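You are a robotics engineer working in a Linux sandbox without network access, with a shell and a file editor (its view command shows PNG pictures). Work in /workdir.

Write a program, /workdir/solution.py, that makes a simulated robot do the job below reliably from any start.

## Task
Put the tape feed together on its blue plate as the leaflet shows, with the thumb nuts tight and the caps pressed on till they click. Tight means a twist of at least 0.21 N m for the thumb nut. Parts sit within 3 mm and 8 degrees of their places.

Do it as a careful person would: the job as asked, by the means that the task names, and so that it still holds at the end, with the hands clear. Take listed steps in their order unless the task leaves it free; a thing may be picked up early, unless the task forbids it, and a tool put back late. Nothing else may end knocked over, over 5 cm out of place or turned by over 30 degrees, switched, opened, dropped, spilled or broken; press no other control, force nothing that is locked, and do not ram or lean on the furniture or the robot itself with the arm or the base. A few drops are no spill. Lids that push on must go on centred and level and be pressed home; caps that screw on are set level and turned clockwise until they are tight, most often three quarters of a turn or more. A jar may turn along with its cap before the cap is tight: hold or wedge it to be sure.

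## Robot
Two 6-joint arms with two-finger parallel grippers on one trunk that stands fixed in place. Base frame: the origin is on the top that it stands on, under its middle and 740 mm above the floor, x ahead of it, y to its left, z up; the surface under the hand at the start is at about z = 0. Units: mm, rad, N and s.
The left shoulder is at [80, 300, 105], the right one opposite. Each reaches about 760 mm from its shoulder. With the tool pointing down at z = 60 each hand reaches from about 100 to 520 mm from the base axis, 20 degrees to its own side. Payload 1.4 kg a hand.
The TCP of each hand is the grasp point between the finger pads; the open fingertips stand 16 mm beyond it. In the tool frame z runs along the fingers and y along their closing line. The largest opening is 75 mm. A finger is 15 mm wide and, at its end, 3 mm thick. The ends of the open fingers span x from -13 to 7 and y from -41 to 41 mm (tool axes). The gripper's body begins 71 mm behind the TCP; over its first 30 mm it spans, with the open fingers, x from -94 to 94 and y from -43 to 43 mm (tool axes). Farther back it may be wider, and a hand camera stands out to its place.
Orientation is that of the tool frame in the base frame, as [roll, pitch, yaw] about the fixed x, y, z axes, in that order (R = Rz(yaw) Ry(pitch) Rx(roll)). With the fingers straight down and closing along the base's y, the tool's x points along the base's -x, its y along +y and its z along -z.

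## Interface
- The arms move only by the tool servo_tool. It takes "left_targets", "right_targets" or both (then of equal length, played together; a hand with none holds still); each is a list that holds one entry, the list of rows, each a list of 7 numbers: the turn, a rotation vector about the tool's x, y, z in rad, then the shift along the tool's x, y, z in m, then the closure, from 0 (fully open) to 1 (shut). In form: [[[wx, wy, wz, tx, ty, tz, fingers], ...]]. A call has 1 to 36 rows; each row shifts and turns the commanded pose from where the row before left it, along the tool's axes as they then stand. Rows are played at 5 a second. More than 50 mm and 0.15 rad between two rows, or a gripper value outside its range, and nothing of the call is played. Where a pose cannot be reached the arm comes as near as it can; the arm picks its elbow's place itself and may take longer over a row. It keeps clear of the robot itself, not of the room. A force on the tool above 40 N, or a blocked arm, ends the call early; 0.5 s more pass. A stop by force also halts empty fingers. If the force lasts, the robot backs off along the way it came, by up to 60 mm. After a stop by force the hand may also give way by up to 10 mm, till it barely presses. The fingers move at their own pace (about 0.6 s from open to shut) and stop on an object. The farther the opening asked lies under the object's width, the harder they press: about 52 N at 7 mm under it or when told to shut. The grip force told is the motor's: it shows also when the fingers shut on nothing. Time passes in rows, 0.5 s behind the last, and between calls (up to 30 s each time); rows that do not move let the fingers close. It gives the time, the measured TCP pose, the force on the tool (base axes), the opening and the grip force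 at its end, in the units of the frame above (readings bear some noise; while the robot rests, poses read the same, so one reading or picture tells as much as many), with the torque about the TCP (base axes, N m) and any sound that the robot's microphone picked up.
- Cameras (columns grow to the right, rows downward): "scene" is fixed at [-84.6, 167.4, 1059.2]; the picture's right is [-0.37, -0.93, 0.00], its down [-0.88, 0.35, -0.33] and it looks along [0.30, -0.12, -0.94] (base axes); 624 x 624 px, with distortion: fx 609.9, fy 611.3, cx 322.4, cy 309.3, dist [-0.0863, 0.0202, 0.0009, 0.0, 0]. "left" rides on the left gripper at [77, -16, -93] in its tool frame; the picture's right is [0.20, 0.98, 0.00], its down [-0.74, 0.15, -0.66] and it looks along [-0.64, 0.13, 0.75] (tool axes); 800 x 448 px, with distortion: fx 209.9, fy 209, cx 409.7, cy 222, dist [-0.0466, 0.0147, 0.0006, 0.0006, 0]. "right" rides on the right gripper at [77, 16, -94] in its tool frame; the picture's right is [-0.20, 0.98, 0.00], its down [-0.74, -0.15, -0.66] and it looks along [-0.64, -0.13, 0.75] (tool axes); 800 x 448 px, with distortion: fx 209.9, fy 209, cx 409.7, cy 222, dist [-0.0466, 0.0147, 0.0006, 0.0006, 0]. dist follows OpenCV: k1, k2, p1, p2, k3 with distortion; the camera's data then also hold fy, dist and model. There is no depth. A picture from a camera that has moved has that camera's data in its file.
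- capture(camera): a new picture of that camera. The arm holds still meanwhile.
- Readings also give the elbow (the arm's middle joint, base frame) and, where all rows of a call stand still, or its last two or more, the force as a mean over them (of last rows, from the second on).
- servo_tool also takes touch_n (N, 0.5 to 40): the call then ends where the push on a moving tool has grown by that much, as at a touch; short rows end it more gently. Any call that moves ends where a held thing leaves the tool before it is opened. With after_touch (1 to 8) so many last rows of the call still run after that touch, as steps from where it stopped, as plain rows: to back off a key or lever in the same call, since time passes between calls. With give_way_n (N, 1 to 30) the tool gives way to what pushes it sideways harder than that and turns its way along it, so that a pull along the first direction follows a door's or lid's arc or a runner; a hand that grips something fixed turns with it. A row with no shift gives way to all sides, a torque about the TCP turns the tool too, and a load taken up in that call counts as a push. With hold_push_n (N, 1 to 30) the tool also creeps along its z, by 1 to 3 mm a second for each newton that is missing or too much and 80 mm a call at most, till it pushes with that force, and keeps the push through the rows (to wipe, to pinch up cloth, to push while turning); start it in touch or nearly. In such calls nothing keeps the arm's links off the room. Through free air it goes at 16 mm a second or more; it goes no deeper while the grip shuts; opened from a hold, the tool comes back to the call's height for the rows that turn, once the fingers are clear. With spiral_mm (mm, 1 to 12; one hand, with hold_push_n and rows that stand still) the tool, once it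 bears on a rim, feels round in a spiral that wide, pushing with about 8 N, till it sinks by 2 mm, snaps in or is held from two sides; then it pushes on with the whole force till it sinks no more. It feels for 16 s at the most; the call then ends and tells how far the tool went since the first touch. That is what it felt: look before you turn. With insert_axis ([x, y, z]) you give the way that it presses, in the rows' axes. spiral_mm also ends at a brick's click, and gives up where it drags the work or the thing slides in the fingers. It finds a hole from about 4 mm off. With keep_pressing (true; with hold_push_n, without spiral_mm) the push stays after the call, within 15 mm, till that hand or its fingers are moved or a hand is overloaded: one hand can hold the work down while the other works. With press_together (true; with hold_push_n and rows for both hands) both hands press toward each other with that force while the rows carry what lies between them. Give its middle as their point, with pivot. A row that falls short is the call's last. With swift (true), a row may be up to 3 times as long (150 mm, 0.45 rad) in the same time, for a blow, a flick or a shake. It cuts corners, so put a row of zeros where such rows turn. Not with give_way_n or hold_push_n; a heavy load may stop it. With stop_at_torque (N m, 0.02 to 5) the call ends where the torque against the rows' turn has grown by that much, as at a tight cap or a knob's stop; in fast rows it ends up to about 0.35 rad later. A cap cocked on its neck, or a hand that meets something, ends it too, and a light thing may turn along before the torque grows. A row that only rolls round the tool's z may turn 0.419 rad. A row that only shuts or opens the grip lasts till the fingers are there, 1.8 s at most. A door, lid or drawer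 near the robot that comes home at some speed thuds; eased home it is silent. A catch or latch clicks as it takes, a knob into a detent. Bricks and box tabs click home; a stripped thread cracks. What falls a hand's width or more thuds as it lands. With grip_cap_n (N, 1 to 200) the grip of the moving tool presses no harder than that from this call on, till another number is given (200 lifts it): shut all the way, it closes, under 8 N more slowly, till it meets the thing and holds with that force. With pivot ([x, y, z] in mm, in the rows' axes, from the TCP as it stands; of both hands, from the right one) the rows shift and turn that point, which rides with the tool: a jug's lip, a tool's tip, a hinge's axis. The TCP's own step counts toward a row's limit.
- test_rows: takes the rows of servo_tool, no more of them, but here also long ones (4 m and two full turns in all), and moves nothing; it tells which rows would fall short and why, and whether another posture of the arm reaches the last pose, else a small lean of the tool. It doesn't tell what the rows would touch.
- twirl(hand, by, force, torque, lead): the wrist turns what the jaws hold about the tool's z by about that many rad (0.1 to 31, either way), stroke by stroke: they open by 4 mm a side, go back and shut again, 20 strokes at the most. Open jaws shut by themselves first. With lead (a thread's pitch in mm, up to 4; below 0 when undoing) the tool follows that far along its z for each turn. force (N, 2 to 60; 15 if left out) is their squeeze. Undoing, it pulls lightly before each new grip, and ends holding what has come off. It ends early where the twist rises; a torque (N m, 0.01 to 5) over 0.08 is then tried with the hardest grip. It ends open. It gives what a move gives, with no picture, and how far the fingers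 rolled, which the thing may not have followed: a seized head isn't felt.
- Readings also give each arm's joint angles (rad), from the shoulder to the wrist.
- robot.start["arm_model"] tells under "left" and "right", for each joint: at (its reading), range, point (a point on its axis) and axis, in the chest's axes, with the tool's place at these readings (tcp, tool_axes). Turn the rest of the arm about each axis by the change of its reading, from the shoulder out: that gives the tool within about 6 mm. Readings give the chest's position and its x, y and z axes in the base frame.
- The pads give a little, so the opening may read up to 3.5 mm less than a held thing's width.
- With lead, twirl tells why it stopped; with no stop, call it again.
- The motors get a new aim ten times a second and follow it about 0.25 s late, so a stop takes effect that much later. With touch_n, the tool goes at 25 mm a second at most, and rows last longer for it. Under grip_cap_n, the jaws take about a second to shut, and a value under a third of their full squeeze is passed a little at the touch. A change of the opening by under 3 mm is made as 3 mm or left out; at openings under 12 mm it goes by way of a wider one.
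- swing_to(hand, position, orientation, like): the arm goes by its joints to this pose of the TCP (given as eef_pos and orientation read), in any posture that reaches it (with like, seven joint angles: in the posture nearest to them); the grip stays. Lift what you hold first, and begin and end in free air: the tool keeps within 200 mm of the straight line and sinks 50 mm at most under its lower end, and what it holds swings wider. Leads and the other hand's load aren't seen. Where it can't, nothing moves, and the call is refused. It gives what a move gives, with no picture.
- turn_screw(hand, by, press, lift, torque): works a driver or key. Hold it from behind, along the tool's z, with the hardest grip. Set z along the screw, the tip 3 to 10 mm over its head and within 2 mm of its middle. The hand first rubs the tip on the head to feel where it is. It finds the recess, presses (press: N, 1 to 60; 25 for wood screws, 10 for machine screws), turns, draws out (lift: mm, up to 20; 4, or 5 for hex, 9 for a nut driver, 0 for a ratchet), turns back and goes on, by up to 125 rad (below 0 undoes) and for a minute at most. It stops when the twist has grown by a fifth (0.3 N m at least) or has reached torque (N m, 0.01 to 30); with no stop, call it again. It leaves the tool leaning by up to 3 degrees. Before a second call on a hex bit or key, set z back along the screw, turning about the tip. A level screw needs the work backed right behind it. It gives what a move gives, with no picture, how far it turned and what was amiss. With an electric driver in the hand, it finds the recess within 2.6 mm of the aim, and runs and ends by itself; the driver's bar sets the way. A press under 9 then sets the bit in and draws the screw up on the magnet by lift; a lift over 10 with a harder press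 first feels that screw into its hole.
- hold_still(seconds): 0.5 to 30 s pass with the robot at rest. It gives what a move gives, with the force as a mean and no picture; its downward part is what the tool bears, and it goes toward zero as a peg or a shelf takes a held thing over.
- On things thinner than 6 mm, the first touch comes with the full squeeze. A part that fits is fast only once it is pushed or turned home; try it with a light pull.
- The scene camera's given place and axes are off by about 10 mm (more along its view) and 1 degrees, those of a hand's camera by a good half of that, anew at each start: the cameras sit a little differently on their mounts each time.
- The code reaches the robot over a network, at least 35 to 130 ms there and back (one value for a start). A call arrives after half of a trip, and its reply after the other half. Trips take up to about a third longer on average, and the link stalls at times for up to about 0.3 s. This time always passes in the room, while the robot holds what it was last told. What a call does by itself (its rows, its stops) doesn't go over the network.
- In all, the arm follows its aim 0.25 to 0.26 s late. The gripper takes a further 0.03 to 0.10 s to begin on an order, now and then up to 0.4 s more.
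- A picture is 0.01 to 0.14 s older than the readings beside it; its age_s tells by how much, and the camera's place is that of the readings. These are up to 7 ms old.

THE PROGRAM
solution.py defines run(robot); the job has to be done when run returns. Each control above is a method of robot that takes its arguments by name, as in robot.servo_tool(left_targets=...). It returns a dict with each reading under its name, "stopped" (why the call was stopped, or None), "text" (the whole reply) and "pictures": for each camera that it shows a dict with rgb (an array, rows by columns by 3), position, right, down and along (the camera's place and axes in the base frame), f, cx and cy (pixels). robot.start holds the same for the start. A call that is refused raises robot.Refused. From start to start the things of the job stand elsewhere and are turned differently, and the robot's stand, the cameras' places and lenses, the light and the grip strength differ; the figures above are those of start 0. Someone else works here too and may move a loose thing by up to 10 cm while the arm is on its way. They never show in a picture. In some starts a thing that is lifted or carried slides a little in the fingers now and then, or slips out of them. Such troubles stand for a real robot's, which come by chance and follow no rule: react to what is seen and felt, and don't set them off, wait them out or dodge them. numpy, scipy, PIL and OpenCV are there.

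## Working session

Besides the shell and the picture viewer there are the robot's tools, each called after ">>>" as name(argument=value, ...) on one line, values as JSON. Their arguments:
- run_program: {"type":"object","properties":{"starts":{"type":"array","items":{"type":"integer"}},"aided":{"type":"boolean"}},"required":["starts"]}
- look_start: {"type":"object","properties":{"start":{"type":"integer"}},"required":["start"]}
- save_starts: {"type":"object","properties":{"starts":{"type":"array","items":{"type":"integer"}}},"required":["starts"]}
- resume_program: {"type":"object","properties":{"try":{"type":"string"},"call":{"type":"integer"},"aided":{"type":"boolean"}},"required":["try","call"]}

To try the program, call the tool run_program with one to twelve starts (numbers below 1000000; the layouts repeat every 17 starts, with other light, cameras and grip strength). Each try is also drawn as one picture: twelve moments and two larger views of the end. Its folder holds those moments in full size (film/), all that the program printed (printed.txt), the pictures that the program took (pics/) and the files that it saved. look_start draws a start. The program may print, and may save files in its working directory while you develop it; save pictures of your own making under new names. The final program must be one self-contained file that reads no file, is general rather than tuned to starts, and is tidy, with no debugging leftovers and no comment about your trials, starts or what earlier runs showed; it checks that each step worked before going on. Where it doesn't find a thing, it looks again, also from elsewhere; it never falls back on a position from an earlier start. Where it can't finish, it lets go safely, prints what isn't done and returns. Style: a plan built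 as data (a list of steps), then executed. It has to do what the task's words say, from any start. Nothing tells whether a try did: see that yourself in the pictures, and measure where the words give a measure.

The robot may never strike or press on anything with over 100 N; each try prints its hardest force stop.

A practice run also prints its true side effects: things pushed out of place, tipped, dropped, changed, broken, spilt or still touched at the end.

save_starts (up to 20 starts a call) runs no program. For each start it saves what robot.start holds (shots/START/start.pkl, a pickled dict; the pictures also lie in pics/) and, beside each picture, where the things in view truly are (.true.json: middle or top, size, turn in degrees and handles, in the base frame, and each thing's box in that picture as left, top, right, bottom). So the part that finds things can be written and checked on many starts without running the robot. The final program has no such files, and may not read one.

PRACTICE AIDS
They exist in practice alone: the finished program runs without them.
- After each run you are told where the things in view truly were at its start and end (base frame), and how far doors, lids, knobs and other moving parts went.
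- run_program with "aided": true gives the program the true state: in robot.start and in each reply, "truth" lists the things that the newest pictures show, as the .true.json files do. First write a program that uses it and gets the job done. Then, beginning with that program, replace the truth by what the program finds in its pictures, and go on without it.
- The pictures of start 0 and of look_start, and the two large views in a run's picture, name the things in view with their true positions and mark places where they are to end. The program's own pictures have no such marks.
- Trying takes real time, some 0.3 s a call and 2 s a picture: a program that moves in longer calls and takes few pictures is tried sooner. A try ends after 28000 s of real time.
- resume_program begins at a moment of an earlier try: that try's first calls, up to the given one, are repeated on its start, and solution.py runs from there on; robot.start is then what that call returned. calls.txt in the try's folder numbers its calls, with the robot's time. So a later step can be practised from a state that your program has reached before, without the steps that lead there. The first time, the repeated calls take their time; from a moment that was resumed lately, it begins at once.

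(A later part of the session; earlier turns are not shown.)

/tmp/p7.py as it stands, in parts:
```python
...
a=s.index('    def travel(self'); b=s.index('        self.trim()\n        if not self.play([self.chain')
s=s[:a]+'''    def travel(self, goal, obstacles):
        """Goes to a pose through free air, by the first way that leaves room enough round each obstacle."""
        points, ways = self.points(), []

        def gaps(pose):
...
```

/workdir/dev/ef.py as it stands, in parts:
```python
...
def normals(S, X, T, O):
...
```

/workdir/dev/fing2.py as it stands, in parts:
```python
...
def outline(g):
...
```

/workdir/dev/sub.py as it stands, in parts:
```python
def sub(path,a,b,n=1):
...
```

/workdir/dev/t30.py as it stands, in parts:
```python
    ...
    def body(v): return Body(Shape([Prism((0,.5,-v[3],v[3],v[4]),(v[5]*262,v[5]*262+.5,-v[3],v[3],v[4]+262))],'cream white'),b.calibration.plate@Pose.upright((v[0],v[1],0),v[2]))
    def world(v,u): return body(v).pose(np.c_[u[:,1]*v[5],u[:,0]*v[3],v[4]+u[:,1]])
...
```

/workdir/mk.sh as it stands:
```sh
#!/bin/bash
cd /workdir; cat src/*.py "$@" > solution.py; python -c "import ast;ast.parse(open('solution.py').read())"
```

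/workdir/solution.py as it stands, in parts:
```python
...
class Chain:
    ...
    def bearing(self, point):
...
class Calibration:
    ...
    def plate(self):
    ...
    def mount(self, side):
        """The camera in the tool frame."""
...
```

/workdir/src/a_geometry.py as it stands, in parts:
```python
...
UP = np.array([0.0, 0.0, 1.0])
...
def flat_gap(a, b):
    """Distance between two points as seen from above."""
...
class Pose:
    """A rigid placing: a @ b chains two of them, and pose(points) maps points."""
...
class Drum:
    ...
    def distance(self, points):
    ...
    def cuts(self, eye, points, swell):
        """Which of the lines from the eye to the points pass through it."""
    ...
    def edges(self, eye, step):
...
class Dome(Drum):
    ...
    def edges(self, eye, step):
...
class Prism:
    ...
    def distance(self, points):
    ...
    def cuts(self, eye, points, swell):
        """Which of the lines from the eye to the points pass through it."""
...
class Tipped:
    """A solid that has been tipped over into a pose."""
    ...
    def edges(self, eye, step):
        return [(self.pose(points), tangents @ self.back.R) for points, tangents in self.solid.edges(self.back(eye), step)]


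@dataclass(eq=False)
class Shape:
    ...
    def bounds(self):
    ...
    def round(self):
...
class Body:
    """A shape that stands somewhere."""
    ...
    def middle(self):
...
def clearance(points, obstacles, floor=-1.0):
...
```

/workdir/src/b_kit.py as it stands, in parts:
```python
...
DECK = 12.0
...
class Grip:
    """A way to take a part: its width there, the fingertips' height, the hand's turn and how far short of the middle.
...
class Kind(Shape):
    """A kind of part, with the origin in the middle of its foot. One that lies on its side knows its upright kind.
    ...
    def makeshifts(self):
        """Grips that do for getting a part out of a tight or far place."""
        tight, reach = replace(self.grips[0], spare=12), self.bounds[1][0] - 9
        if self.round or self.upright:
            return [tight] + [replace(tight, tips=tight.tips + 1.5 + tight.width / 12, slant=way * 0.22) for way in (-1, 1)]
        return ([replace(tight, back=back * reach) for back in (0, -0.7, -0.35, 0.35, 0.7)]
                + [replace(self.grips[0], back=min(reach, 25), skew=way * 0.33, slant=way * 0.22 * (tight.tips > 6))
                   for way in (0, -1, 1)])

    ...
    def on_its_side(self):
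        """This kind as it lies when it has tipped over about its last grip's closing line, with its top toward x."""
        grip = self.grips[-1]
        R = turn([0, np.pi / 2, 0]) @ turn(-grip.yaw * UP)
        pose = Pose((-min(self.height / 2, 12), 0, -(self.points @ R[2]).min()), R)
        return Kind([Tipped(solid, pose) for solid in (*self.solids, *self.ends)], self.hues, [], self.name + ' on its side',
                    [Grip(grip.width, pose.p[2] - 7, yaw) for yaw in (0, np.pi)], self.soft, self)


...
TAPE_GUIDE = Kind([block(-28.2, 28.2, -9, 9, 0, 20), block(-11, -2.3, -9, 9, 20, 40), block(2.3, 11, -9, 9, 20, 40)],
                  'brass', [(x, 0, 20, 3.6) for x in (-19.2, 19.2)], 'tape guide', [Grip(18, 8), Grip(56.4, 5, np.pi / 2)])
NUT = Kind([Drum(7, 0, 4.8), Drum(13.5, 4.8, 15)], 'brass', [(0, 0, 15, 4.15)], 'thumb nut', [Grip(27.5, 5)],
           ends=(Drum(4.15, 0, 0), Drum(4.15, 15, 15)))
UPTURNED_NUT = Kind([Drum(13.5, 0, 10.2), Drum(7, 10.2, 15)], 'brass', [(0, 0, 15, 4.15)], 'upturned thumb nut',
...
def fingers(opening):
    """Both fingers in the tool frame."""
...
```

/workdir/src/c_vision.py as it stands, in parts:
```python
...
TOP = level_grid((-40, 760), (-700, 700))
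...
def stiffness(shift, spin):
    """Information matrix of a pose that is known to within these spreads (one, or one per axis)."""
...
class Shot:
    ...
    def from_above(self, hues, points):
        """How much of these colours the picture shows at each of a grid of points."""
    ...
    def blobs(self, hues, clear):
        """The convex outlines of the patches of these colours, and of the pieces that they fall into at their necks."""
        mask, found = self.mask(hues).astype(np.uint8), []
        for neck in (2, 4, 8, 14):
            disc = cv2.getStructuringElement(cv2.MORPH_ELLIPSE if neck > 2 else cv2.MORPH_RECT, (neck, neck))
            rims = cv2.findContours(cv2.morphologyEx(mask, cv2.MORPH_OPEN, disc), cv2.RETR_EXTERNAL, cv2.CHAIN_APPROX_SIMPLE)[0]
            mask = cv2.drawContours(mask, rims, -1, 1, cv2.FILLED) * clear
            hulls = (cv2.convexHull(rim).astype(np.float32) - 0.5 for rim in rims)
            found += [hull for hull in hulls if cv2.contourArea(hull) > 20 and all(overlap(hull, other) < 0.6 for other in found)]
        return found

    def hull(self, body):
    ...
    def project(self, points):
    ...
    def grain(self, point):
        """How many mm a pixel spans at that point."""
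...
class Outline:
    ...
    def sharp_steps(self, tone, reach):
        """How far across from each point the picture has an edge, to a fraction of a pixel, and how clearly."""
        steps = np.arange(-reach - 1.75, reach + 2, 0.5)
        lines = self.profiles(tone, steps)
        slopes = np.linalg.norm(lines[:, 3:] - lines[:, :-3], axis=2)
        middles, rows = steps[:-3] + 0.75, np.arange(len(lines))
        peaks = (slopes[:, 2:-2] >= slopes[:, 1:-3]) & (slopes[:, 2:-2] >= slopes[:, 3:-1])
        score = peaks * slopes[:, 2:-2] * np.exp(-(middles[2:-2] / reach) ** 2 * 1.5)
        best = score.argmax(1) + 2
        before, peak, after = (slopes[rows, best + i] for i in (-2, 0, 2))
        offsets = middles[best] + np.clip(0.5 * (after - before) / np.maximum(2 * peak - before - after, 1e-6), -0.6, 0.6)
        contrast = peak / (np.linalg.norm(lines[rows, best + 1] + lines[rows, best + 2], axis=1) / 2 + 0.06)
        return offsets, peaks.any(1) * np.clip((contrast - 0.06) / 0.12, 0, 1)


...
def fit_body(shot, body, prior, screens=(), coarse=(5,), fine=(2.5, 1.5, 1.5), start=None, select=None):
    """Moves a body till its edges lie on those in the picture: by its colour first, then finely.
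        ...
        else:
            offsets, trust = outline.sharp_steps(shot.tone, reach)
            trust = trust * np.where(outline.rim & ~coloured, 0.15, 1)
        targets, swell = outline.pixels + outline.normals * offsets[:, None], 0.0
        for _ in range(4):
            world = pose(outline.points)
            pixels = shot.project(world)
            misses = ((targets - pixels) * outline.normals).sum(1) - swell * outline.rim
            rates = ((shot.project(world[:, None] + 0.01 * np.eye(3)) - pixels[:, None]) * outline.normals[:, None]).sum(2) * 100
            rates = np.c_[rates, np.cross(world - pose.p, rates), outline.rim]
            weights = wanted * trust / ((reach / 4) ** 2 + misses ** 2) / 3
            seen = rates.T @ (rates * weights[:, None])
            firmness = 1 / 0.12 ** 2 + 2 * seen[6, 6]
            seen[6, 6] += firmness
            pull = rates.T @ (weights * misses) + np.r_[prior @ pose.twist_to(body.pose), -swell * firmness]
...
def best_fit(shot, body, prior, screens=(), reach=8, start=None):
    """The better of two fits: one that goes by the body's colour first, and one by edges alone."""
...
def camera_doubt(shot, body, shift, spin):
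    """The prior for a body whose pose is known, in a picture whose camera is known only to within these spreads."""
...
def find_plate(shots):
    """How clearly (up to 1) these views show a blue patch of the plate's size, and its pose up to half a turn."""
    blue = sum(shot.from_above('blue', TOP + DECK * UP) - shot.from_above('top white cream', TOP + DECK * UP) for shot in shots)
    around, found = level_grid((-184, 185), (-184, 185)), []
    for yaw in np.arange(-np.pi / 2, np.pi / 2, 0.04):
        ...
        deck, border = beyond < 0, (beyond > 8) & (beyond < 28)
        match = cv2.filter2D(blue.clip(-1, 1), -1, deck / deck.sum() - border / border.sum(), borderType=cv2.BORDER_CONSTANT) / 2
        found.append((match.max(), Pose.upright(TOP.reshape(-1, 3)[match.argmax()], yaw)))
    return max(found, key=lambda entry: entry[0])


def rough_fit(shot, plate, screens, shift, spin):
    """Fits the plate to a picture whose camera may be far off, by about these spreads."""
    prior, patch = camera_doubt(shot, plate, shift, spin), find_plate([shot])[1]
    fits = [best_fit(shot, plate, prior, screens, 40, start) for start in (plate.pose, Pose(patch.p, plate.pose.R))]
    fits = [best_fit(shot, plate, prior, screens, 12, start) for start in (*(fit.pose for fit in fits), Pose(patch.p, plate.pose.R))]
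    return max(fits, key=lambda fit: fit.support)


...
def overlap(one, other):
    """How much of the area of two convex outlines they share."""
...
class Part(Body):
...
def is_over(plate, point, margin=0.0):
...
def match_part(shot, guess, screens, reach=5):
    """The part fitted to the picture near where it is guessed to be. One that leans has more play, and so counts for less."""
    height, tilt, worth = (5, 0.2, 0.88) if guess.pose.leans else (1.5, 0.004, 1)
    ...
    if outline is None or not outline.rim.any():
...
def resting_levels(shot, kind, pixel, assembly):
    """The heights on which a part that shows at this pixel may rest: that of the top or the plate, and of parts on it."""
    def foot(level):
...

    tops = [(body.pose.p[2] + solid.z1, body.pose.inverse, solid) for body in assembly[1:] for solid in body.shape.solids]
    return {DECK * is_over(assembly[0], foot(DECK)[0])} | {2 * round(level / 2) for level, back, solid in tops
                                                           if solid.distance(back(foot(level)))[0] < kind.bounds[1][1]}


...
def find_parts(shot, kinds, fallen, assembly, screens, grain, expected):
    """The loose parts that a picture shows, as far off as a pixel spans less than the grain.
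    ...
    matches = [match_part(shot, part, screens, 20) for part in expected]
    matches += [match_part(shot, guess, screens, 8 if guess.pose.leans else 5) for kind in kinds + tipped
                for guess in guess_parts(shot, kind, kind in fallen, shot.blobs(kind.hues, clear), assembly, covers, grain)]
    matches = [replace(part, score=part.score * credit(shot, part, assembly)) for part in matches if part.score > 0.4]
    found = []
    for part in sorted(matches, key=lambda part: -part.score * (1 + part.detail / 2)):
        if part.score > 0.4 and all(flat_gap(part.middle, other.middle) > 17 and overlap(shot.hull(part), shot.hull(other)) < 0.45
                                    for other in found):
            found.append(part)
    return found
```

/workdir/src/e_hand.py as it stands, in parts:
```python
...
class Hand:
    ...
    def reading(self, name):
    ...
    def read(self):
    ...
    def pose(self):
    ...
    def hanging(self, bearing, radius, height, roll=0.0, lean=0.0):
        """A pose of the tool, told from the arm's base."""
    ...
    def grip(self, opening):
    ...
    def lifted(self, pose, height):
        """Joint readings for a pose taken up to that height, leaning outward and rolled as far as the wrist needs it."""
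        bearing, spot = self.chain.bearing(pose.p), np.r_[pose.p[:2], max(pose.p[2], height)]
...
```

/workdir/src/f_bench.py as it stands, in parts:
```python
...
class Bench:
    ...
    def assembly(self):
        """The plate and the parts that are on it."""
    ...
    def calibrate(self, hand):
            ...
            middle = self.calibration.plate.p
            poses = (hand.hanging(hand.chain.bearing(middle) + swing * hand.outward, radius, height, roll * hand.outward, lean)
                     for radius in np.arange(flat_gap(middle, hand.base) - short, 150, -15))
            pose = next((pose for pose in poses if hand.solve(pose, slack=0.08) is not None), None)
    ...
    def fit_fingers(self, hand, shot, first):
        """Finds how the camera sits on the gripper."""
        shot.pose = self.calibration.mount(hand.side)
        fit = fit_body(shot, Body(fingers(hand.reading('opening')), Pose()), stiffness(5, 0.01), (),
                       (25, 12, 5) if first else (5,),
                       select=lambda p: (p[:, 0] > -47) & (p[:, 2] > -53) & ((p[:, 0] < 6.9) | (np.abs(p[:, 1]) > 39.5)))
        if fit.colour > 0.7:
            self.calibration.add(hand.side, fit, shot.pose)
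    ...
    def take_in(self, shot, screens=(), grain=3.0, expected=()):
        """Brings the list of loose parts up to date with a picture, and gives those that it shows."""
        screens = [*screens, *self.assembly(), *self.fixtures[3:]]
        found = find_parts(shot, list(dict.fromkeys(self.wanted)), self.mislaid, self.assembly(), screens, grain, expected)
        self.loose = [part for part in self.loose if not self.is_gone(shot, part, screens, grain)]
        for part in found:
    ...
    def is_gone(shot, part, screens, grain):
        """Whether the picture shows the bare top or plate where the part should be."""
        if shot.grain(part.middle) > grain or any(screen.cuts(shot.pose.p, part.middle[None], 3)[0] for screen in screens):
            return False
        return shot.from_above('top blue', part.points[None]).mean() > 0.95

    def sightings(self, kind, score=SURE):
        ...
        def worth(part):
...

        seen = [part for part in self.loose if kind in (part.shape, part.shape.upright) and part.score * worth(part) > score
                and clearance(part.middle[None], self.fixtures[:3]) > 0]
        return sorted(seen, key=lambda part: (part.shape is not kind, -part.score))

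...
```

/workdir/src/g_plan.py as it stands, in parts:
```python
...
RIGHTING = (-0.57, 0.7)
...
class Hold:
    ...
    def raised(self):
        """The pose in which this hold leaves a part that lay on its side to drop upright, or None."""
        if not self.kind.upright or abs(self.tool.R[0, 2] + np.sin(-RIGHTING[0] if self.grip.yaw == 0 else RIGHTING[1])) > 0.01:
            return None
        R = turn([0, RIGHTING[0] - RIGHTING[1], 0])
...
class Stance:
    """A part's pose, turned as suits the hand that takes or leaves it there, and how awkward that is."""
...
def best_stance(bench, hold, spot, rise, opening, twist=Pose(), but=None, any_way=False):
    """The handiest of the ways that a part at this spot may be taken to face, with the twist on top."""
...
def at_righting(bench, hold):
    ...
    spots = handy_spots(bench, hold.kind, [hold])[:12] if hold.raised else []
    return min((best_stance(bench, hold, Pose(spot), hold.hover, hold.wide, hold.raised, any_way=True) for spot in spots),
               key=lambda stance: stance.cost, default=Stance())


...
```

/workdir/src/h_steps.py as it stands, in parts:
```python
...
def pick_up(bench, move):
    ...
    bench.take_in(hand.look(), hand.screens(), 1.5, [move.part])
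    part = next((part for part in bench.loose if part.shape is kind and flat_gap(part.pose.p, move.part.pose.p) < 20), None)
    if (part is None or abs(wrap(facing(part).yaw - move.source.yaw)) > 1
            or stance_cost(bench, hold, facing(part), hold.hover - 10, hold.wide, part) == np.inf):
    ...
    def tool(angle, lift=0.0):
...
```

```bash
cd /workdir && python - <<'E'
import sys
sys.path.insert(0,'dev')
from sub import sub
sub('src/a_geometry.py', """        return [(self.pose(points), tangents @ self.back.R) for points, tangents in self.solid.edges(self.back(eye), step)]
""", """        return [(self.pose(points), tangents @ self.back.R)
                for points, tangents in self.solid.edges(self.back(eye), step)]
""")
sub('src/b_kit.py', """            return [tight] + [replace(tight, tips=tight.tips + 1.5 + tight.width / 12, slant=way * 0.22) for way in (-1, 1)]
""", """            tips = tight.tips + 1.5 + tight.width / 12
            return [tight] + [replace(tight, tips=tips, slant=way * 0.22) for way in (-1, 1)]
""")
sub('src/b_kit.py', """        return Kind([Tipped(solid, pose) for solid in (*self.solids, *self.ends)], self.hues, [], self.name + ' on its side',
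                    [Grip(grip.width, pose.p[2] - 7, yaw) for yaw in (0, np.pi)], self.soft, self)
""", """        solids = [Tipped(solid, pose) for solid in (*self.solids, *self.ends)]
        grips = [Grip(grip.width, pose.p[2] - 7, yaw) for yaw in (0, np.pi)]
        return Kind(solids, self.hues, [], self.name + ' on its side', grips, self.soft, self)
""")
sub('src/b_kit.py', """'tape guide', [Grip(18, 8), Grip(56.4, 5, np.pi / 2)])
""", """'tape guide',
                  [Grip(18, 8), Grip(56.4, 5, np.pi / 2)])
""")
sub('src/c_vision.py', """            rims = cv2.findContours(cv2.morphologyEx(mask, cv2.MORPH_OPEN, disc), cv2.RETR_EXTERNAL, cv2.CHAIN_APPROX_SIMPLE)[0]
""", """            pieces = cv2.morphologyEx(mask, cv2.MORPH_OPEN, disc)
            rims = cv2.findContours(pieces, cv2.RETR_EXTERNAL, cv2.CHAIN_APPROX_SIMPLE)[0]
""")
sub('src/c_vision.py', """            found += [hull for hull in hulls if cv2.contourArea(hull) > 20 and all(overlap(hull, other) < 0.6 for other in found)]
""", """            found += [hull for hull in hulls
                      if cv2.contourArea(hull) > 20 and all(overlap(hull, other) < 0.6 for other in found)]
""")
sub('src/c_vision.py', """        offsets = middles[best] + np.clip(0.5 * (after - before) / np.maximum(2 * peak - before - after, 1e-6), -0.6, 0.6)
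""", """        bulge = np.maximum(2 * peak - before - after, 1e-6)
        offsets = middles[best] + np.clip(0.5 * (after - before) / bulge, -0.6, 0.6)
""")
sub('src/c_vision.py', """            rates = ((shot.project(world[:, None] + 0.01 * np.eye(3)) - pixels[:, None]) * outline.normals[:, None]).sum(2) * 100
""", """            shifts = shot.project(world[:, None] + 0.01 * np.eye(3)) - pixels[:, None]
            rates = (shifts * outline.normals[:, None]).sum(2) * 100
""")
sub('src/c_vision.py', """    blue = sum(shot.from_above('blue', TOP + DECK * UP) - shot.from_above('top white cream', TOP + DECK * UP) for shot in shots)
""", """    level = TOP + DECK * UP
    blue = sum(shot.from_above('blue', level) - shot.from_above('top white cream', level) for shot in shots)
""")
sub('src/c_vision.py', """        match = cv2.filter2D(blue.clip(-1, 1), -1, deck / deck.sum() - border / border.sum(), borderType=cv2.BORDER_CONSTANT) / 2
""", """        pattern = deck / deck.sum() - border / border.sum()
        match = cv2.filter2D(blue.clip(-1, 1), -1, pattern, borderType=cv2.BORDER_CONSTANT) / 2
""")
sub('src/c_vision.py', """    prior, patch = camera_doubt(shot, plate, shift, spin), find_plate([shot])[1]
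    fits = [best_fit(shot, plate, prior, screens, 40, start) for start in (plate.pose, Pose(patch.p, plate.pose.R))]
    fits = [best_fit(shot, plate, prior, screens, 12, start) for start in (*(fit.pose for fit in fits), Pose(patch.p, plate.pose.R))]
    return max(fits, key=lambda fit: fit.support)
""", """    prior, patch = camera_doubt(shot, plate, shift, spin), Pose(find_plate([shot])[1].p, plate.pose.R)
    starts = [best_fit(shot, plate, prior, screens, 40, start).pose for start in (plate.pose, patch)]
    fits = [best_fit(shot, plate, prior, screens, 12, start) for start in (*starts, patch)]
    return max(fits, key=lambda fit: fit.support)
""")
sub('src/c_vision.py', '''"""The part fitted to the picture near where it is guessed to be. One that leans has more play, and so counts for less."""''',
 '''"""The part fitted to the picture near the guess. One that leans has more play, and so counts for less."""''')
sub('src/c_vision.py', '''"""The heights on which a part that shows at this pixel may rest: that of the top or the plate, and of parts on it."""''',
 '''"""The heights at which a part that shows at this pixel may rest: on the top, on the plate or on its parts."""''')
sub('src/c_vision.py', """    tops = [(body.pose.p[2] + solid.z1, body.pose.inverse, solid) for body in assembly[1:] for solid in body.shape.solids]
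    return {DECK * is_over(assembly[0], foot(DECK)[0])} | {2 * round(level / 2) for level, back, solid in tops
                                                           if solid.distance(back(foot(level)))[0] < kind.bounds[1][1]}
""", """    plate, *parts = assembly
    tops = [(body.pose.p[2] + solid.z1, body.pose.inverse, solid) for body in parts for solid in body.shape.solids]
    return {DECK * is_over(plate, foot(DECK)[0])} | {2 * round(level / 2) for level, back, solid in tops
                                                     if solid.distance(back(foot(level)))[0] < kind.bounds[1][1]}
""")
sub('src/c_vision.py', """    matches += [match_part(shot, guess, screens, 8 if guess.pose.leans else 5) for kind in kinds + tipped
                for guess in guess_parts(shot, kind, kind in fallen, shot.blobs(kind.hues, clear), assembly, covers, grain)]
""", """    for kind in kinds + tipped:
        guesses = guess_parts(shot, kind, kind in fallen, shot.blobs(kind.hues, clear), assembly, covers, grain)
        matches += [match_part(shot, guess, screens, 8 if guess.pose.leans else 5) for guess in guesses]
""")
sub('src/c_vision.py', """        if part.score > 0.4 and all(flat_gap(part.middle, other.middle) > 17 and overlap(shot.hull(part), shot.hull(other)) < 0.45
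                                    for other in found):
""", """        if part.score > 0.4 and all(flat_gap(part.middle, other.middle) > 17
                                    and overlap(shot.hull(part), shot.hull(other)) < 0.45 for other in found):
""")
sub('src/e_hand.py', '''"""Joint readings for a pose taken up to that height, leaning outward and rolled as far as the wrist needs it."""''',
 '''"""Joint readings for a pose taken up to that height, leaning outward and rolled as far as the wrist needs."""''')
sub('src/f_bench.py', """            poses = (hand.hanging(hand.chain.bearing(middle) + swing * hand.outward, radius, height, roll * hand.outward, lean)
""", """            bearing = hand.chain.bearing(middle) + swing * hand.outward
            poses = (hand.hanging(bearing, radius, height, roll * hand.outward, lean)
""")
sub('src/f_bench.py', """        shot.pose = self.calibration.mount(hand.side)
        fit = fit_body(shot, Body(fingers(hand.reading('opening')), Pose()), stiffness(5, 0.01), (),
                       (25, 12, 5) if first else (5,),
                       select=lambda p: (p[:, 0] > -47) & (p[:, 2] > -53) & ((p[:, 0] < 6.9) | (np.abs(p[:, 1]) > 39.5)))
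""", """        def is_crisp(points):
            x, y, z = points.T
            return (x > -47) & (z > -53) & ((x < 6.9) | (np.abs(y) > 39.5))

        shot.pose = self.calibration.mount(hand.side)
        fit = fit_body(shot, Body(fingers(hand.reading('opening')), Pose()), stiffness(5, 0.01), (),
                       (25, 12, 5) if first else (5,), select=is_crisp)
""")
sub('src/f_bench.py', """        screens = [*screens, *self.assembly(), *self.fixtures[3:]]
        found = find_parts(shot, list(dict.fromkeys(self.wanted)), self.mislaid, self.assembly(), screens, grain, expected)
""", """        kinds, screens = list(dict.fromkeys(self.wanted)), [*screens, *self.assembly(), *self.fixtures[3:]]
        found = find_parts(shot, kinds, self.mislaid, self.assembly(), screens, grain, expected)
""")
sub('src/f_bench.py', """        if shot.grain(part.middle) > grain or any(screen.cuts(shot.pose.p, part.middle[None], 3)[0] for screen in screens):
            return False
        return shot.from_above('top blue', part.points[None]).mean() > 0.95
""", """        return (shot.grain(part.middle) <= grain
                and not any(screen.cuts(shot.pose.p, part.middle[None], 3)[0] for screen in screens)
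                and shot.from_above('top blue', part.points[None]).mean() > 0.95)
""")
sub('src/f_bench.py', """        seen = [part for part in self.loose if kind in (part.shape, part.shape.upright) and part.score * worth(part) > score
                and clearance(part.middle[None], self.fixtures[:3]) > 0]
""", """        seen = [part for part in self.loose if kind in (part.shape, part.shape.upright)
                and part.score * worth(part) > score and clearance(part.middle[None], self.fixtures[:3]) > 0]
""")
sub('src/g_plan.py', """        if not self.kind.upright or abs(self.tool.R[0, 2] + np.sin(-RIGHTING[0] if self.grip.yaw == 0 else RIGHTING[1])) > 0.01:
""", """        lean = -RIGHTING[0] if self.grip.yaw == 0 else RIGHTING[1]
        if not self.kind.upright or abs(self.tool.R[0, 2] + np.sin(lean)) > 0.01:
""")
sub('src/g_plan.py', """    return min((best_stance(bench, hold, Pose(spot), hold.hover, hold.wide, hold.raised, any_way=True) for spot in spots),
               key=lambda stance: stance.cost, default=Stance())
""", """    stances = (best_stance(bench, hold, Pose(spot), hold.hover, hold.wide, hold.raised, any_way=True) for spot in spots)
    return min(stances, key=lambda stance: stance.cost, default=Stance())
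""")
sub('src/h_steps.py', """    part = next((part for part in bench.loose if part.shape is kind and flat_gap(part.pose.p, move.part.pose.p) < 20), None)
""", """    near = (part for part in bench.loose if part.shape is kind and flat_gap(part.pose.p, move.part.pose.p) < 20)
    part = next(near, None)
""")
E
awk 'length>120 {print FILENAME":"FNR": "length": "$0}' src/*.py; ./mk.sh; python - <<'E'
import ast,re
s=open('/workdir/solution.py').read(); t=ast.parse(s)
names=[n.name for n in ast.walk(t) if isinstance(n,(ast.FunctionDef,ast.ClassDef))]
for n in t.body:
    if isinstance(n,ast.Assign):
        for x in ast.walk(n.targets[0]):
            if isinstance(x,ast.Name): names.append(x.id)
    if isinstance(n,(ast.Import,ast.ImportFrom)):
        names+= [a.asname or a.name for a in n.names]
for n in set(names):
    if len(re.findall(r'\b'+n+r'\b',s))<2: print('unused',n)
E
```

```text
unused __str__
unused run
unused __matmul__
unused __call__
```

```bash
cd /workdir && ./mk.sh dev/trace.py && cp -r src old/src_run050
```

```text
(no output)
```

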